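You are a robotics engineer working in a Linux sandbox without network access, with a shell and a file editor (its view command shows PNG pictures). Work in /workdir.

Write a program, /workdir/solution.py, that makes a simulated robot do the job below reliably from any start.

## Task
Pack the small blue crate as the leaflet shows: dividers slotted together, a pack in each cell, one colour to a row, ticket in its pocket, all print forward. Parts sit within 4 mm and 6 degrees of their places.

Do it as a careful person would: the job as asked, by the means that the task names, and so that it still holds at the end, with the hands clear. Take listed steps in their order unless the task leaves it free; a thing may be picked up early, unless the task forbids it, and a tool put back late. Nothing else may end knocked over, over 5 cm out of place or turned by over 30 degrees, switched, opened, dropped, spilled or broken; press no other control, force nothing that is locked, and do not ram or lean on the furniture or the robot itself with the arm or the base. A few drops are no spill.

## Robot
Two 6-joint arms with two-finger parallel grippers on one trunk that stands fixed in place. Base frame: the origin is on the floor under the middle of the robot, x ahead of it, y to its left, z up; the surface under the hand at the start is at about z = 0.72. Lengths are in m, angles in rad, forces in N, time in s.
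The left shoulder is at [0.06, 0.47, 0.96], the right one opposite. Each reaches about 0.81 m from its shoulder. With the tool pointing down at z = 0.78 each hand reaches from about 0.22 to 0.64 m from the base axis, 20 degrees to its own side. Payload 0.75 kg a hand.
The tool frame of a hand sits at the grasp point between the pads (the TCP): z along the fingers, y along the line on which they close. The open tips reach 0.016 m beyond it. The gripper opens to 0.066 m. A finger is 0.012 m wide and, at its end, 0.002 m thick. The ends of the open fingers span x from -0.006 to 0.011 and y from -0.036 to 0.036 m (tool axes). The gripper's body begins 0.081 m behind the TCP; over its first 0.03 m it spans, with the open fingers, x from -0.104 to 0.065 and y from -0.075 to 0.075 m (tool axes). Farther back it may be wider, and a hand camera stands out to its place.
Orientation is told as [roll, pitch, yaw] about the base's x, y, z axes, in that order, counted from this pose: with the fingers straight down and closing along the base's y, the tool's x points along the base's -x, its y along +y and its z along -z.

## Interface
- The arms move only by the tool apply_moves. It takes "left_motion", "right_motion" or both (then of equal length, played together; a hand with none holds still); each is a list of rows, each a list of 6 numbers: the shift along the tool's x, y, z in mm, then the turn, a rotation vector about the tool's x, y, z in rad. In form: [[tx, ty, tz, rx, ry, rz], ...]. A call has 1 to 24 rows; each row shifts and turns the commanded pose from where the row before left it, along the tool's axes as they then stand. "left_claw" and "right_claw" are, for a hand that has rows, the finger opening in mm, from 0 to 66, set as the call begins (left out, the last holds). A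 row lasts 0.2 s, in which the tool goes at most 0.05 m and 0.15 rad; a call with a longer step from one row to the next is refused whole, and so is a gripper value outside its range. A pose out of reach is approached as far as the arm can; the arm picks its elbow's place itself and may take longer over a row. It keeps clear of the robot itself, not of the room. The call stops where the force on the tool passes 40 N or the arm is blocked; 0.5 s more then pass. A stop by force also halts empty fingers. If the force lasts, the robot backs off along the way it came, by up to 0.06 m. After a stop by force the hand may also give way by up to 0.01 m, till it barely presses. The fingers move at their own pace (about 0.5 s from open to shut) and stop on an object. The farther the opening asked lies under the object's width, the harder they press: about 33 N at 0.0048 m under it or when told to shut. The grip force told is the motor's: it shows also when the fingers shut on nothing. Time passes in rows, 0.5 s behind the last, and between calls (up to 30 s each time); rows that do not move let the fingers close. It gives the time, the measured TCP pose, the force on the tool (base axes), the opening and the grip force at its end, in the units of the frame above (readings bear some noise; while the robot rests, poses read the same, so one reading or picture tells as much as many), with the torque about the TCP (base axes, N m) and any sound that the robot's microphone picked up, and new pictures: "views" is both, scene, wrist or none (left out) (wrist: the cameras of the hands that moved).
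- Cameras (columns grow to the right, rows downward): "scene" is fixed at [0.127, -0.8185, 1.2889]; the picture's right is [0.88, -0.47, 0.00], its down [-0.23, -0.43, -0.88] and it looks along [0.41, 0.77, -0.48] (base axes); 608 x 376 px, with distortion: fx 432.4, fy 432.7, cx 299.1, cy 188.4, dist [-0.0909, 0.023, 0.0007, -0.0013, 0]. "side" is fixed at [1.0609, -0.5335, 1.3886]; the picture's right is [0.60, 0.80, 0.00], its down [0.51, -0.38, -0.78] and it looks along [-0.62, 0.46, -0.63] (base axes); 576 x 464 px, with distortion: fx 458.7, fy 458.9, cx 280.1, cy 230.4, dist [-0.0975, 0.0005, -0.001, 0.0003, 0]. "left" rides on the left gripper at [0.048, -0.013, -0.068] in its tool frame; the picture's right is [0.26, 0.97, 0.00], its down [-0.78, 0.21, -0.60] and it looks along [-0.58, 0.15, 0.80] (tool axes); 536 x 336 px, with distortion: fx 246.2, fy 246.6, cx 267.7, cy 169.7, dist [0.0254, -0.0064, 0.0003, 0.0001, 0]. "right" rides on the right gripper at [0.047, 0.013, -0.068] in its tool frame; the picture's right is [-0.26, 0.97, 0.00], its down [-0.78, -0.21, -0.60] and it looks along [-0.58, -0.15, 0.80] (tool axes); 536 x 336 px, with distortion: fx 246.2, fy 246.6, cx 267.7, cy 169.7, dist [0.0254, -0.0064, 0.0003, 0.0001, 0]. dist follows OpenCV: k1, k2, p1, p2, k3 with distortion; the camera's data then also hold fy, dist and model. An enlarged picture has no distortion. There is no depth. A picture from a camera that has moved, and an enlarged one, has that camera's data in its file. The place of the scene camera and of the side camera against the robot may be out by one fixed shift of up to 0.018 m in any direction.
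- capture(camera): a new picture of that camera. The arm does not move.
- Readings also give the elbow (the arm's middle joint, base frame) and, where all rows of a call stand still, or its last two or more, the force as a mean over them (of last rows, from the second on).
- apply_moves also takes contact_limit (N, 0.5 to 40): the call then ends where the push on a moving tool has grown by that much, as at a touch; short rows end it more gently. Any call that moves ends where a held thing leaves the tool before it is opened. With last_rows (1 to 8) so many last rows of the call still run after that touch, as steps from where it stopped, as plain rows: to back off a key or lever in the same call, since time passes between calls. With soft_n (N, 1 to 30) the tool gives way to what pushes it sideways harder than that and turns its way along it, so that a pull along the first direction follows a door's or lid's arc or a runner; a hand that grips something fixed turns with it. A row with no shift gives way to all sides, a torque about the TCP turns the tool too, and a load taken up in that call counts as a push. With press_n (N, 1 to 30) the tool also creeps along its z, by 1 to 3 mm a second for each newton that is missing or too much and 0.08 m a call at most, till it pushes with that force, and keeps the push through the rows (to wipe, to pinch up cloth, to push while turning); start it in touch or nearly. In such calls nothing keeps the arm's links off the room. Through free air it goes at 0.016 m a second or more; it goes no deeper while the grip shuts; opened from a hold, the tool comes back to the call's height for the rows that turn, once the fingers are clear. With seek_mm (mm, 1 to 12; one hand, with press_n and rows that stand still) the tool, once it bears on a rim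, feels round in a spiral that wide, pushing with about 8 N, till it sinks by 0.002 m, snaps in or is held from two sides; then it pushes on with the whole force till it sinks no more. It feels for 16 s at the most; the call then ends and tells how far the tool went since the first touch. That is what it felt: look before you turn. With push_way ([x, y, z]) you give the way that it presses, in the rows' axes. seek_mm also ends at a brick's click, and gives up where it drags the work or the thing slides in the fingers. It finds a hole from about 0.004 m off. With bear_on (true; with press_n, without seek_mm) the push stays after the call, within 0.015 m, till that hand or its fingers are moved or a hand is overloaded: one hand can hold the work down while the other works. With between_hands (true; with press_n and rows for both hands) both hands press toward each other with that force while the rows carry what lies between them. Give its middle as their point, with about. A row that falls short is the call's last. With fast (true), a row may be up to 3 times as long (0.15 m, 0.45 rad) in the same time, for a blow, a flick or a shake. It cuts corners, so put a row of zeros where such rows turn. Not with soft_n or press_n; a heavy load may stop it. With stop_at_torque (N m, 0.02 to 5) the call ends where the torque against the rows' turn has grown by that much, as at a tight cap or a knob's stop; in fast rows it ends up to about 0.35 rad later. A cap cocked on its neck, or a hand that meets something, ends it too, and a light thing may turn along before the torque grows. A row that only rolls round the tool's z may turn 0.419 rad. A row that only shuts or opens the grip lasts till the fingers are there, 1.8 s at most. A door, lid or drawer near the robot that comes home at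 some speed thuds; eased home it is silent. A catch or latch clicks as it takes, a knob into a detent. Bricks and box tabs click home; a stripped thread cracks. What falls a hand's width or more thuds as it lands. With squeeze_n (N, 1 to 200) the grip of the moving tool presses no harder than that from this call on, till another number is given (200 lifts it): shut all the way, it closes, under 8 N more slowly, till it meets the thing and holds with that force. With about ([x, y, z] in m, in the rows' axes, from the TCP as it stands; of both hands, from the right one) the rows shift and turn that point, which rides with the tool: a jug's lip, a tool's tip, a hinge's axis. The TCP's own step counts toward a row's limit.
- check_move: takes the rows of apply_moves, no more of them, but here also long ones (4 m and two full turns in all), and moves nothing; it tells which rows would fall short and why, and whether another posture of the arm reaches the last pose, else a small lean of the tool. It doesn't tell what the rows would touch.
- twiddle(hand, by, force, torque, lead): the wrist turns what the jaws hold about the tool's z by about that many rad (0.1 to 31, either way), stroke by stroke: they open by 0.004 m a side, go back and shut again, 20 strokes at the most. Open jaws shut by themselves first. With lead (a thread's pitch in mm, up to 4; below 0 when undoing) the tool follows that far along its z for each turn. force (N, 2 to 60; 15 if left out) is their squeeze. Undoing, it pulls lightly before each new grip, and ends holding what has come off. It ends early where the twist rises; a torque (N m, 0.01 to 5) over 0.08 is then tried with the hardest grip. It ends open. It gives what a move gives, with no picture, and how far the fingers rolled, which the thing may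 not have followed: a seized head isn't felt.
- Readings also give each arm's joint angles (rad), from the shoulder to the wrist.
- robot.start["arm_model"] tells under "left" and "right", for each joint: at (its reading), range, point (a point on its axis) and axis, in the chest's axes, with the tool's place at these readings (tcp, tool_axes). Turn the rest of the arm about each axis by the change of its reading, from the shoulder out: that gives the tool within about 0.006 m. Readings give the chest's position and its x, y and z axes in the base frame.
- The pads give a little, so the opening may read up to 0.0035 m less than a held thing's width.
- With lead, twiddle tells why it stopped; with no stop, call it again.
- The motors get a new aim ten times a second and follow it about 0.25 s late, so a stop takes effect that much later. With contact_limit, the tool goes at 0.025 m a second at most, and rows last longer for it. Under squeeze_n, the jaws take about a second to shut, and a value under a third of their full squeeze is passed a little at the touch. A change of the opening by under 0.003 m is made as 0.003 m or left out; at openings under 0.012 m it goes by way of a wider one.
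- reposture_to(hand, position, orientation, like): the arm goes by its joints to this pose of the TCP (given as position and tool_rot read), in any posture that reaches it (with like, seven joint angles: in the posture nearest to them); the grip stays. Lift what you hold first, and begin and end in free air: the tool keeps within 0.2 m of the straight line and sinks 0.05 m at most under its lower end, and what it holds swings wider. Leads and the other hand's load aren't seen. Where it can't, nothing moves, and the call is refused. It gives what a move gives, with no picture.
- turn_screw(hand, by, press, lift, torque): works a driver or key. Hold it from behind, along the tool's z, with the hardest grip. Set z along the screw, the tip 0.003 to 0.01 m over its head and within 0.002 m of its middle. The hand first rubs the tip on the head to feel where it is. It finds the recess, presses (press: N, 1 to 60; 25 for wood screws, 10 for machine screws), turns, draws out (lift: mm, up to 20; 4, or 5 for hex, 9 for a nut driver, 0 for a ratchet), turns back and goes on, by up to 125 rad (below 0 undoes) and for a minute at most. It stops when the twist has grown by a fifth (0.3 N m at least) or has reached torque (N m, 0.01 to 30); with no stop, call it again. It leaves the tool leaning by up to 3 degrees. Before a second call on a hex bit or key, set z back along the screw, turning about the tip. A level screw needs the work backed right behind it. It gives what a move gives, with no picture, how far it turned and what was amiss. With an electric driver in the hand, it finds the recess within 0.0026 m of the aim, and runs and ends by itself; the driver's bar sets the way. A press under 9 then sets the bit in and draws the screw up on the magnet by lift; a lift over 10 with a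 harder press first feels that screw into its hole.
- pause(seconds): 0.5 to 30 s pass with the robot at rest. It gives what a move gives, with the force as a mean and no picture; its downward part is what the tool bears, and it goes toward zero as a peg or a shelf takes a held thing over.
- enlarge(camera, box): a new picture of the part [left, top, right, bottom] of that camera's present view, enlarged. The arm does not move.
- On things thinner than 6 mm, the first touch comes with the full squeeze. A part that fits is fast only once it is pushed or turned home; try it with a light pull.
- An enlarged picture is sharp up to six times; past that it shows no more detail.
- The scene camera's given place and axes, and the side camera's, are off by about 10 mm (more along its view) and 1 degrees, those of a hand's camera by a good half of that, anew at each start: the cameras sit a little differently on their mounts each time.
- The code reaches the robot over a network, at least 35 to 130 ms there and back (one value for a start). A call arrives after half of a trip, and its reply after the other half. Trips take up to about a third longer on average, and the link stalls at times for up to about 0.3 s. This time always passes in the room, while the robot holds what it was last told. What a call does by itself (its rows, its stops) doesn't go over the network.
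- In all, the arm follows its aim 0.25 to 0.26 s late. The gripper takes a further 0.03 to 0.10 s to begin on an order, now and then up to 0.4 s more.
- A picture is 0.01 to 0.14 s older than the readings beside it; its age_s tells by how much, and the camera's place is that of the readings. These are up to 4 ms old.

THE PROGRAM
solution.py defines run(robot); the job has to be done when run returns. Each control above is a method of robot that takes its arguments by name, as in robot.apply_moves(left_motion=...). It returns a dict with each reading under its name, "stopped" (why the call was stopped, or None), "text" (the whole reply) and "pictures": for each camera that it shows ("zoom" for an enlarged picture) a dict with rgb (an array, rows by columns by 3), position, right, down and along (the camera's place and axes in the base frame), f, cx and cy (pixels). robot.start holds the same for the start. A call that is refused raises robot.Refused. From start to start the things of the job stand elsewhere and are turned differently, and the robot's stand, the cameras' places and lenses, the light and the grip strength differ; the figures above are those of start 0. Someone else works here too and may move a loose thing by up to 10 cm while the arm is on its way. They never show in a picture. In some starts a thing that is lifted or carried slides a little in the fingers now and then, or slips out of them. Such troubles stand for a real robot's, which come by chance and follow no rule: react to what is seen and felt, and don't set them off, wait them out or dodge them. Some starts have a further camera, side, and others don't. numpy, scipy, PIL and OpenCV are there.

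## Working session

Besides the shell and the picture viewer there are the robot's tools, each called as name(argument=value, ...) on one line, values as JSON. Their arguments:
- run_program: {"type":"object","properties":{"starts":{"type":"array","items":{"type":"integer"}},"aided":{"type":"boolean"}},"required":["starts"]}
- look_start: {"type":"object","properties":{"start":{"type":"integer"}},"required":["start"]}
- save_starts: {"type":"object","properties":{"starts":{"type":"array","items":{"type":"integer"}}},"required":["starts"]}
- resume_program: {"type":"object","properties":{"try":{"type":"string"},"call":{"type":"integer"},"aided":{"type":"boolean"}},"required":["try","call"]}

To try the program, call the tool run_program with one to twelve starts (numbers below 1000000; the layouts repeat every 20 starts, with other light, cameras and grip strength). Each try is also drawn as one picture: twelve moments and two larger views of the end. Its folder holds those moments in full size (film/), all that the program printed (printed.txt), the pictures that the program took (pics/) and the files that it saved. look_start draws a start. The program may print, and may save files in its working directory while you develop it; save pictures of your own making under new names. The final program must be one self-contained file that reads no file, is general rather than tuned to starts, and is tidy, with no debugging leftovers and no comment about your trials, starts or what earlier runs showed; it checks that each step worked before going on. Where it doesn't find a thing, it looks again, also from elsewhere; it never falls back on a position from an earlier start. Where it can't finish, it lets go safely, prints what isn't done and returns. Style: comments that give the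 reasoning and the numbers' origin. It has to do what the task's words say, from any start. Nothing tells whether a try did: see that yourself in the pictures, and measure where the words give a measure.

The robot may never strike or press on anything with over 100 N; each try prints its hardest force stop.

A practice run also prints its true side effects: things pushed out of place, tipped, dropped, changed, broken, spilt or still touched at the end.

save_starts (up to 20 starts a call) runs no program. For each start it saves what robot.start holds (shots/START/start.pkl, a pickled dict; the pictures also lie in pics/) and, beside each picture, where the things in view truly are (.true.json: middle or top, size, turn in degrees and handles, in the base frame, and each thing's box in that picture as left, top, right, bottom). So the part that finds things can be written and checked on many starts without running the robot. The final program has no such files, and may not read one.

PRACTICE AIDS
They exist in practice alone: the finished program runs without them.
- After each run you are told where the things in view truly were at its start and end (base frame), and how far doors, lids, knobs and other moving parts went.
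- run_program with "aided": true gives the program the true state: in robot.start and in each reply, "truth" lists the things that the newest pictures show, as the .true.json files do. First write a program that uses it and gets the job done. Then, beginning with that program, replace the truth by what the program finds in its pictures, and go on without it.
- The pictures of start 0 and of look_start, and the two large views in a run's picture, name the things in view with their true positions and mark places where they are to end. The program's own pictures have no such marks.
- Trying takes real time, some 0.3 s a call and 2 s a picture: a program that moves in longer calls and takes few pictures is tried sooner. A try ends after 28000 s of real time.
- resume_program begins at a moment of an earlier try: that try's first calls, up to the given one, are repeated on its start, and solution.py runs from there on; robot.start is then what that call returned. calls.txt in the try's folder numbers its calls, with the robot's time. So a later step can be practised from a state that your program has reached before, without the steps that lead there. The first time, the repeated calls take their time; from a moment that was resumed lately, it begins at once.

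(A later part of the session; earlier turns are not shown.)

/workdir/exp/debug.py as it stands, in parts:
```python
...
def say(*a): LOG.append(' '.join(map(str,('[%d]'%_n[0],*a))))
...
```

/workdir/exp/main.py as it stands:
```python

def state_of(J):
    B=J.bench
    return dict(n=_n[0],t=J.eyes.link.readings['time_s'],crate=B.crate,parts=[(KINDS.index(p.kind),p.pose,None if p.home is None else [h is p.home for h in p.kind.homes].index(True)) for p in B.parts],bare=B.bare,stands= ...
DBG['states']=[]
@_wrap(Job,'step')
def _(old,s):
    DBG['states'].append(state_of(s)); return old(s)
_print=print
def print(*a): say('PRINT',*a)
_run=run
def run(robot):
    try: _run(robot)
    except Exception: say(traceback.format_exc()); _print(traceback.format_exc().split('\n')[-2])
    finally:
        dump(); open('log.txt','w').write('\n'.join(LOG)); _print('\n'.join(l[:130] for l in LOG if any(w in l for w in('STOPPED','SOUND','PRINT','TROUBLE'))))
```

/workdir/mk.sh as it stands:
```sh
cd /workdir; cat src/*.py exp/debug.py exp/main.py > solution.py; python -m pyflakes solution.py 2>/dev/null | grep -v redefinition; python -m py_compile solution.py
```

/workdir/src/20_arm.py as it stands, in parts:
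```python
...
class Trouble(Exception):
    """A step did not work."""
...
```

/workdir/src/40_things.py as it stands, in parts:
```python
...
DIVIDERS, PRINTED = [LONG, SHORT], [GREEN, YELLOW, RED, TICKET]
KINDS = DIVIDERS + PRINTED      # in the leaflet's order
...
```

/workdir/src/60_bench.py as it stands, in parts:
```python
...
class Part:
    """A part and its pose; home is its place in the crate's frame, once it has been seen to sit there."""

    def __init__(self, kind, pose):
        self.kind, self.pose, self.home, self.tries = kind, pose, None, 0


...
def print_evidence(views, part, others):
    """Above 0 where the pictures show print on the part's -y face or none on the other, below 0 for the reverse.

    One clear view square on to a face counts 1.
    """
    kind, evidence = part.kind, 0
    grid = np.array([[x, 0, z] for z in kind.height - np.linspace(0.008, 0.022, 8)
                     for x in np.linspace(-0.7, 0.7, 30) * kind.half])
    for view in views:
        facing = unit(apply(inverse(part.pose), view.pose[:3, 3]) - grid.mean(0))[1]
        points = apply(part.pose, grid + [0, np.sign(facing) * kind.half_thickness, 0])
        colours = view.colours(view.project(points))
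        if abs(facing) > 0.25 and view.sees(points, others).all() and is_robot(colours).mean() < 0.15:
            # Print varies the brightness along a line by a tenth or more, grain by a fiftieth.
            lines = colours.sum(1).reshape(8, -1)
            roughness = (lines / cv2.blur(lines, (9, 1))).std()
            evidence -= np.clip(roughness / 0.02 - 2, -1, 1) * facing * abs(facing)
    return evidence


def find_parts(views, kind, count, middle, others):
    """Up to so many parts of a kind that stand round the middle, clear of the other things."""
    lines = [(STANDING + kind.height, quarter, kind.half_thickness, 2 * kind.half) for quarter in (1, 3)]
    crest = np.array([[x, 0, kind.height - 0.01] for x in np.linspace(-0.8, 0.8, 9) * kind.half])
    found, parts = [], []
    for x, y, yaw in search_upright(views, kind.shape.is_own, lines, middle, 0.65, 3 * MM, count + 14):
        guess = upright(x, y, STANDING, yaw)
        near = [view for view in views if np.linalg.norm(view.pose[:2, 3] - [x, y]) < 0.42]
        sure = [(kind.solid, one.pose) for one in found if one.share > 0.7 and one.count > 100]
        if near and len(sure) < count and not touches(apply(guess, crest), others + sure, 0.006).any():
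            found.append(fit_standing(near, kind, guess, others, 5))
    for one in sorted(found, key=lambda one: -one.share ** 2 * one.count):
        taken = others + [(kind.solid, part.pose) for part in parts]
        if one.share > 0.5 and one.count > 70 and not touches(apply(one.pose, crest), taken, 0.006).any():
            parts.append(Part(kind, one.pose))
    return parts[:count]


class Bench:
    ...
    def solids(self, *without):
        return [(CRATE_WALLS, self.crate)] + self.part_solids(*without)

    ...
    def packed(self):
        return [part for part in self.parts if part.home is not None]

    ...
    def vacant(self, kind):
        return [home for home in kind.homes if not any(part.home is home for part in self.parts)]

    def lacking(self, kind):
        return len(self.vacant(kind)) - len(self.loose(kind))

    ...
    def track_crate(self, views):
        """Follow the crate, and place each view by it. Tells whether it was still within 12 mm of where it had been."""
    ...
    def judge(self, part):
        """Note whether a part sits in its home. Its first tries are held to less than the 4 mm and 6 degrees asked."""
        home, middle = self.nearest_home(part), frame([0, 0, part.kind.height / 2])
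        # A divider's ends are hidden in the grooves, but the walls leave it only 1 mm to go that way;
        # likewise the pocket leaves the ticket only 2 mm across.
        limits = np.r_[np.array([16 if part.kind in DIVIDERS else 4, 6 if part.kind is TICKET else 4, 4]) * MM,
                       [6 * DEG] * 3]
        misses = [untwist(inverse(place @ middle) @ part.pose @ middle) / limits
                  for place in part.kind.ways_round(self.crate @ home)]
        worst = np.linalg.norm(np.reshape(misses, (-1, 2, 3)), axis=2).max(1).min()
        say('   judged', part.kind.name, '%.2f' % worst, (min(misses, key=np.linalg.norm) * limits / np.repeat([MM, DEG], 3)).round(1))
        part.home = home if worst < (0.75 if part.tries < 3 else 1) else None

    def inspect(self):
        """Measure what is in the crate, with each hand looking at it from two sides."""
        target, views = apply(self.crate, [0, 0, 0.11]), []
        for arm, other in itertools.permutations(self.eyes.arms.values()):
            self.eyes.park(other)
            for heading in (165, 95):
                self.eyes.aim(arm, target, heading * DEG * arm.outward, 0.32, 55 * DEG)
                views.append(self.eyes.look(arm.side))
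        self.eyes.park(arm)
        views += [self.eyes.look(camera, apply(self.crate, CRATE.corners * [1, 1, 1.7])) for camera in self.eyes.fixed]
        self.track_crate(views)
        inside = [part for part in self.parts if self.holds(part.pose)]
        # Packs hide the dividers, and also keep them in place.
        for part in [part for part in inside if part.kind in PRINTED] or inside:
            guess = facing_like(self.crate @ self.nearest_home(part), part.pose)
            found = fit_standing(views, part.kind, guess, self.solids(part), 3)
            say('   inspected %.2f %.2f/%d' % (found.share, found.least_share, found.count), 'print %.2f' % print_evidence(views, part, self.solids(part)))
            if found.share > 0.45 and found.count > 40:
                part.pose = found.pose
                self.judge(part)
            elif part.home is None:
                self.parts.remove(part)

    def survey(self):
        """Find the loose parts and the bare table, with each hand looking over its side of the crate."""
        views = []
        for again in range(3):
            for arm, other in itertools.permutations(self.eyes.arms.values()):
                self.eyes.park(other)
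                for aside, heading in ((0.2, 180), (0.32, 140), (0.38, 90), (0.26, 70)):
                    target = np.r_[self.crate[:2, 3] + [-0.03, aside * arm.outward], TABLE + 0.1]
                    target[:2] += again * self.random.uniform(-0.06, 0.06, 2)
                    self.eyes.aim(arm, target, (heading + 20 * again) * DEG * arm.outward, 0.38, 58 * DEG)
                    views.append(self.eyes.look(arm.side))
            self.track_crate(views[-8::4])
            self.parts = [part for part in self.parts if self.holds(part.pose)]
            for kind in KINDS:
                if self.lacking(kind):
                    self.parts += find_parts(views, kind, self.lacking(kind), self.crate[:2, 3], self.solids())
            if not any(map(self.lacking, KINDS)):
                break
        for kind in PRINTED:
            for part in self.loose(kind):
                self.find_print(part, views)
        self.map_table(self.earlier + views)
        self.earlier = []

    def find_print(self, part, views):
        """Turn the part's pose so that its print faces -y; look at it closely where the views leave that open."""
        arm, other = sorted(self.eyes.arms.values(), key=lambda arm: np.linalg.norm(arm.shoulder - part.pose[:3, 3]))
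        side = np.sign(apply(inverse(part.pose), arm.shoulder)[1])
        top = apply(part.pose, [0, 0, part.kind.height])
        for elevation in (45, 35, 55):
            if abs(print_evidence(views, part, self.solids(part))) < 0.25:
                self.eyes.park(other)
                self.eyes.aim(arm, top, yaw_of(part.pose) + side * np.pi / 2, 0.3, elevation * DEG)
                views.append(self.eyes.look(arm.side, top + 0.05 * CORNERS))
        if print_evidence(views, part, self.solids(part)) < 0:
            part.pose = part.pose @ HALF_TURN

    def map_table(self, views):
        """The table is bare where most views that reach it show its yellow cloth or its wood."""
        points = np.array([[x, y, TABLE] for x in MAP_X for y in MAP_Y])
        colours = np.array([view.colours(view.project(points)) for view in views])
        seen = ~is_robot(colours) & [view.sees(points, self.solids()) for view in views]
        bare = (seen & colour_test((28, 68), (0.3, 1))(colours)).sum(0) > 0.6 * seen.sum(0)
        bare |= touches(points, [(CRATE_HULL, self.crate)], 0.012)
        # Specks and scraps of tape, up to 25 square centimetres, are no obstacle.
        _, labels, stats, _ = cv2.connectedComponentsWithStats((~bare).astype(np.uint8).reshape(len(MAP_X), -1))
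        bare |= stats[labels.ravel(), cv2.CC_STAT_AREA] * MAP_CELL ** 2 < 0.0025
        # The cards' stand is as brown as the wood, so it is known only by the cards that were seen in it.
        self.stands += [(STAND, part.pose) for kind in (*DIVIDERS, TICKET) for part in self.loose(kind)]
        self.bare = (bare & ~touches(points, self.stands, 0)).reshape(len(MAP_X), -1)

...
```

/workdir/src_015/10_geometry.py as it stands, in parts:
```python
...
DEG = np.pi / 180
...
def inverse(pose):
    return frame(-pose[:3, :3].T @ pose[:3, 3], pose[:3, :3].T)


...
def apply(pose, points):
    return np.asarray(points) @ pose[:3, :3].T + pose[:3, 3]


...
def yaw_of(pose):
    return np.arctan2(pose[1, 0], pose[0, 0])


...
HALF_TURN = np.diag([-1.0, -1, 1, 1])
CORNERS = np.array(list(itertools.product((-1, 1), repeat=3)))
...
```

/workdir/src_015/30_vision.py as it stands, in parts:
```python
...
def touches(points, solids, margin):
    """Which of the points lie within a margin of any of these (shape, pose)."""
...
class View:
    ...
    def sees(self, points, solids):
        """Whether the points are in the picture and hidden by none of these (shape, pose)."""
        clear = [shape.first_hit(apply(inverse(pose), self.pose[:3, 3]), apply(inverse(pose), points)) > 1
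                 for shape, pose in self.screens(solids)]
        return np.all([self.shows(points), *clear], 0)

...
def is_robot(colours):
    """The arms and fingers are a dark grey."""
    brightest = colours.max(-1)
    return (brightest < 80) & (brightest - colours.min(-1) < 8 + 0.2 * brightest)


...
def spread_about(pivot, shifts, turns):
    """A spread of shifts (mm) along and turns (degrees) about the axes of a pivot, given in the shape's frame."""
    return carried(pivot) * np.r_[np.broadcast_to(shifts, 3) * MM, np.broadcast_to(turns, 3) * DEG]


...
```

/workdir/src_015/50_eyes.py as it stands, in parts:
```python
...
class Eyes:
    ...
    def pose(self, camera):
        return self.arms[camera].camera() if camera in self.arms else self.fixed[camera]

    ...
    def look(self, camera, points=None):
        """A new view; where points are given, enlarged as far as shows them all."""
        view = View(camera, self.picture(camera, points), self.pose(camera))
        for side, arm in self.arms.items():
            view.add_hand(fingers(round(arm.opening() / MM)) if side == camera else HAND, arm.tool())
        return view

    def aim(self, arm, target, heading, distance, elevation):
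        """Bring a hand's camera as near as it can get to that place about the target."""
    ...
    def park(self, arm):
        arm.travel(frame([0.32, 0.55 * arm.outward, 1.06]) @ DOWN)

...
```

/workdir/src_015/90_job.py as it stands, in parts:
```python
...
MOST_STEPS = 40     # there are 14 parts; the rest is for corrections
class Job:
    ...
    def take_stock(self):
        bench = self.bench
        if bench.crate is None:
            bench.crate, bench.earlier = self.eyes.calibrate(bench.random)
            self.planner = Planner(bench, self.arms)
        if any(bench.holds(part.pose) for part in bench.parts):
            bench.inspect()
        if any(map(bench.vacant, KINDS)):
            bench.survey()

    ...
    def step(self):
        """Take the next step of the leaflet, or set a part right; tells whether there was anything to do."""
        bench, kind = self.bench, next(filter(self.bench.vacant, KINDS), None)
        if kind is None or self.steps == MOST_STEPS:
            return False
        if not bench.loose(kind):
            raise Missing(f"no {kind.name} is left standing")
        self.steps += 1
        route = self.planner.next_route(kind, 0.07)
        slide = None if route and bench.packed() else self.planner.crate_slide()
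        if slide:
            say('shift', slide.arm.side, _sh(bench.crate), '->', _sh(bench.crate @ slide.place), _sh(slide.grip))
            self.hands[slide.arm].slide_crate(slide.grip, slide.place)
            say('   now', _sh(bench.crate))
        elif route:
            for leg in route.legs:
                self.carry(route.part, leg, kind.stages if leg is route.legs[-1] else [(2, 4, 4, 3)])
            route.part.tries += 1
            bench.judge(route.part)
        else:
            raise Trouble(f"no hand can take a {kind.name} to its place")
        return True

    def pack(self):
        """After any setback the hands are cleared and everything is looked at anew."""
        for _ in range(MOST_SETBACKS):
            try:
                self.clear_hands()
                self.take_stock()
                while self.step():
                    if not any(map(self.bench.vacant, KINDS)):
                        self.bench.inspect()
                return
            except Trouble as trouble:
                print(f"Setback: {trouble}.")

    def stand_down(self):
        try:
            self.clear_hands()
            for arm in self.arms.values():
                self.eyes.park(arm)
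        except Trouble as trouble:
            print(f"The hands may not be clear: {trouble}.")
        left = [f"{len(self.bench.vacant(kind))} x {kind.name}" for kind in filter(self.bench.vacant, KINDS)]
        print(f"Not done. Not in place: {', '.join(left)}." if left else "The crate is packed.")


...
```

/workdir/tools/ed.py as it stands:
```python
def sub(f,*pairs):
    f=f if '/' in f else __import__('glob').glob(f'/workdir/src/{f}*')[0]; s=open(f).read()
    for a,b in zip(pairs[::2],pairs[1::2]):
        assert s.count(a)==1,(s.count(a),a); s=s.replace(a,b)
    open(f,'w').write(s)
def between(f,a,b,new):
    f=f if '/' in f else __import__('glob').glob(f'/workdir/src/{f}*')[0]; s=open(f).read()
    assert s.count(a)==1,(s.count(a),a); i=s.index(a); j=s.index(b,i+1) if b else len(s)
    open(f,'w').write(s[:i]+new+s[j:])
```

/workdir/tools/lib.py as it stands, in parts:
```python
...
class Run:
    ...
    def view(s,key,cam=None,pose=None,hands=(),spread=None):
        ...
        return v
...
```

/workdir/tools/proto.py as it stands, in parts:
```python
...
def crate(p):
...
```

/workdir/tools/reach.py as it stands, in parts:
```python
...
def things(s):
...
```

View /workdir/v/a.png

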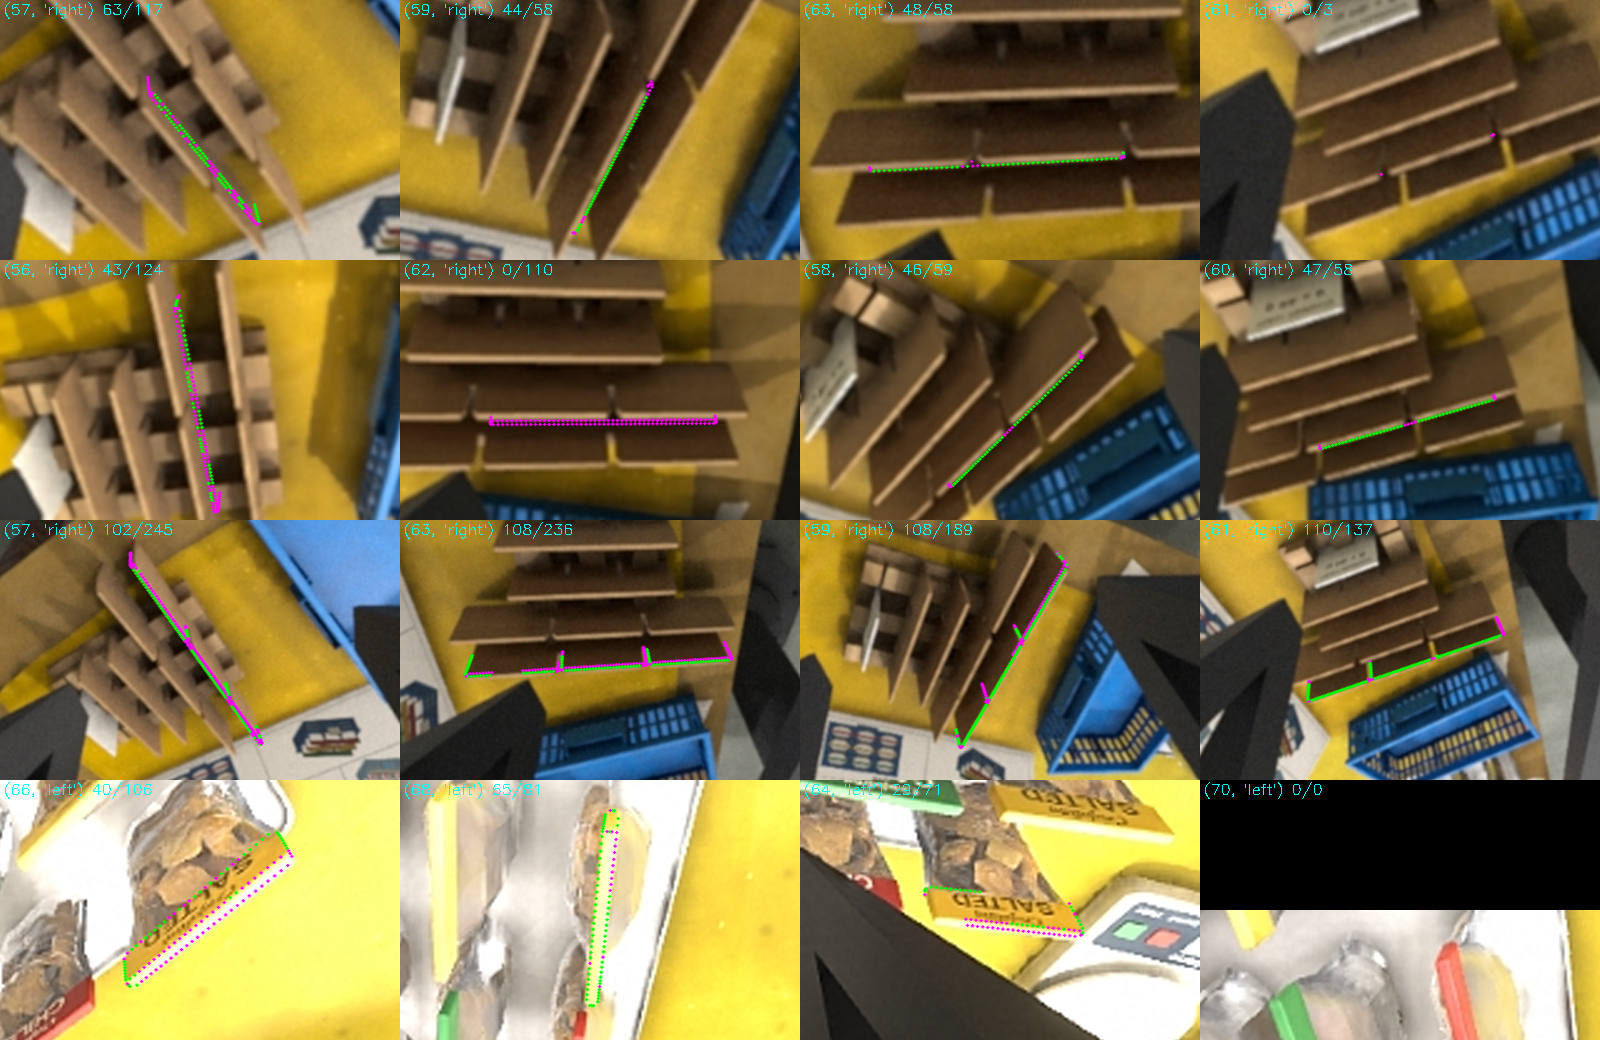

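```bash
cd /workdir/tools; cat > e.py <<'EOF'
from ed import *
sub('60',
'''    """A part and its pose; home is its place in the crate's frame, once it has been seen to sit there."""

    def __init__(self, kind, pose):
        self.kind, self.pose, self.home, self.tries = kind, pose, None, 0
''',
'''    """A part and its pose.

    home is its place in the crate's frame, once it has been seen to sit there, and evidence tells how sure it is
    that the pose has the print on the right side.
    """

    def __init__(self, kind, pose):
        self.kind, self.pose, self.home, self.tries, self.evidence = kind, pose, None, 0, 0
''',
'''        if abs(facing) > 0.25 and view.sees(points, others).all() and is_robot(colours).mean() < 0.15:
''',
'''        # An arm may be in the way; a green card in the shade is as dark, but has its own colour.
        hidden = is_robot(colours) & ~kind.shape.is_own(colours, np.zeros_like(colours), True, False)
        if abs(facing) > 0.25 and view.sees(points, others).all() and hidden.mean() < 0.15:
''',
'''def find_parts(views, kind, count, middle, others):
    """Up to so many parts of a kind that stand round the middle, clear of the other things."""
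''',
'''def find_parts(views, kind, count, middle, others, share):
    """Up to so many parts of a kind round the middle, clear of the other things, with this share of edges seen."""
''',
'np.linspace(-0.8, 0.8, 9)','np.linspace(-0.7, 0.7, 9)',
'others + sure, 0.006)','others + sure, 0.01)',
'one.share > 0.5 and one.count > 70 and not touches(apply(one.pose, crest), taken, 0.006)','one.share > share and one.count > 70 and not touches(apply(one.pose, crest), taken, 0.01)',
'''        """Note whether a part sits in its home. Its first tries are held to less than the 4 mm and 6 degrees asked."""
''',
'''        """Note whether a part sits in its home, within the 4 mm and 6 degrees asked."""
''',
'''        part.home = home if worst < (0.75 if part.tries < 3 else 1) else None
''',
'''        # A quarter is kept for the measurement's own error, unless setting it right would go back a step or is in vain.
        settled = part.tries > 2 or any(KINDS.index(other.kind) > KINDS.index(part.kind) for other in self.packed())
        part.home = home if worst < (1 if settled else 0.75) else None
''',
'''            say('   inspected %.2f %.2f/%d' % (found.share, found.least_share, found.count), 'print %.2f' % print_evidence(views, part, self.solids(part)))
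            if found.share > 0.45 and found.count > 40:
                part.pose = found.pose
''',
'''            say('   inspected %.2f %.2f/%d' % (found.share, found.least_share, found.count), 'print %.2f' % print_evidence(views, part, self.solids(part)), 'had %.2f' % part.evidence)
            if found.share > 0.45 and found.count > 40:
                part.pose = found.pose
                self.note_print(part, views)
''',
'''                    views.append(self.eyes.look(arm.side))
            self.track_crate(views[-8::4])
''',
'''                    views.append(self.eyes.look(arm.side))
                    views[-1].spread = spread_about(np.eye(4), 1, 0.2)      # far from where it was calibrated
            self.track_crate(views[-8::4])
''',
'''                    self.parts += find_parts(views, kind, self.lacking(kind), self.crate[:2, 3], self.solids())
''',
'''                    self.parts += find_parts(views, kind, self.lacking(kind), self.crate[:2, 3], self.solids(),
                                             0.5 - 0.07 * again)
''')
between('60','    def find_print(self, part, views):','    def map_table','''    def note_print(self, part, views):
        """Add what these views show of a part's print, and turn its pose round if that is on the other side."""
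        if part.kind in PRINTED:
            part.evidence += print_evidence(views, part, self.solids(part))
        if part.evidence < 0:
            part.pose, part.evidence = part.pose @ HALF_TURN, -part.evidence

    def find_print(self, part, views):
        """Find the printed side of a loose part; look at it closely, from either side, where the views leave it open."""
        arm, other = sorted(self.eyes.arms.values(), key=lambda arm: np.linalg.norm(arm.shoulder - part.pose[:3, 3]))
        near_side = yaw_of(part.pose) + np.sign(apply(inverse(part.pose), arm.shoulder)[1]) * np.pi / 2
        top = apply(part.pose, [0, 0, part.kind.height])
        self.note_print(part, views)
        for heading, elevation in ((0, 45), (25, 35), (-25, 55), (180, 55)):
            if part.evidence < 0.25:
                self.eyes.park(other)
                self.eyes.aim(arm, top, near_side + heading * DEG, 0.3, elevation * DEG)
                views.append(self.eyes.look(arm.side, top + 0.05 * CORNERS))
                self.note_print(part, views[-1:])
        say('   print', part.kind.name, '%.2f' % part.evidence)

''')
sub('90',
'''            bench.judge(route.part)
''','''            bench.judge(route.part)
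            if not bench.vacant(kind):
                bench.inspect()
''',
'''                while self.step():
                    if not any(map(self.bench.vacant, KINDS)):
                        self.bench.inspect()
''','''                while self.step():
                    pass
''')
EOF
python e.py; cd ..; sh mk.sh; cat tools/judged.py
```

```text
import sys,glob,re,numpy as np
for nm in sys.argv[1:]:
  for d in sorted(glob.glob(f'/workdir/runs/*{nm}*')):
    L=open(d+'/log.txt').read().split('\n'); J=[float(re.search(r'judged [a-z ]+([\d.]+)',l)[1]) for l in L if 'judged' in l]
    P=[float(l.split('print')[1]) for l in L if 'inspected' in l]
    sl=[];last=None
    for l in L:
        if 'aloft grip' in l or '| grip' in l:
            g=np.array(l.split('grip')[1].split()[:6],float)
            if 'aloft' in l: last=np.zeros(6); lim=6
            else: lim=3
            if np.linalg.norm((g-last)[:3])>lim or abs(g-last)[4]>2: sl.append('%s%s(%.0f,%.0f,%.0f°)'%(l.split(']')[0][1:],'a'*(lim==6),*(g-last)[[0,2,4]]))
            last=g
    print(d[-3:],'side' if any(' side ' in l for l in L[:4]) else '-','worst %.2f end %.2f'%(max(J,default=0),max(J[-10:],default=0)),'print %.2f'%min(P,default=0),' '.join(sl))
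```

```bash
cd /workdir/tools; cat > e.py <<'EOF'
from ed import *
sub('90',
'''        """Take the next step of the leaflet, or set a part right; tells whether there was anything to do."""
        bench, kind = self.bench, next(filter(self.bench.vacant, KINDS), None)
        if kind is None or self.steps == MOST_STEPS:
            return False
''','''        """Take the next step of the leaflet, or set a part right."""
        bench, kind = self.bench, self.bench.unfinished()[0]
''',
'''            raise Trouble(f"no hand can take a {kind.name} to its place")
        return True
''','''            raise Trouble(f"no hand can take a {kind.name} to its place")
''',
'''                while self.step():
                    pass
''','''                while self.bench.unfinished() and self.steps < MOST_STEPS:
                    self.step()
''',
'        if any(map(bench.vacant, KINDS)):\n','        if bench.unfinished():\n',
'for kind in filter(self.bench.vacant, KINDS)]','for kind in self.bench.unfinished()]')
sub('60','''    def lacking(self, kind):
''','''    def unfinished(self):
        return [kind for kind in KINDS if self.vacant(kind)]

    def lacking(self, kind):
''')
sub('/workdir/tools/judged.py',"float(l.split('print')[1]) for l in L if 'inspected' in l]","float(l.split('print')[1].split()[0]) for l in L if 'inspected' in l and 'had 0.00' not in l]")
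EOF
python e.py; cd ..; sh mk.sh
```

```text
(no output)
```

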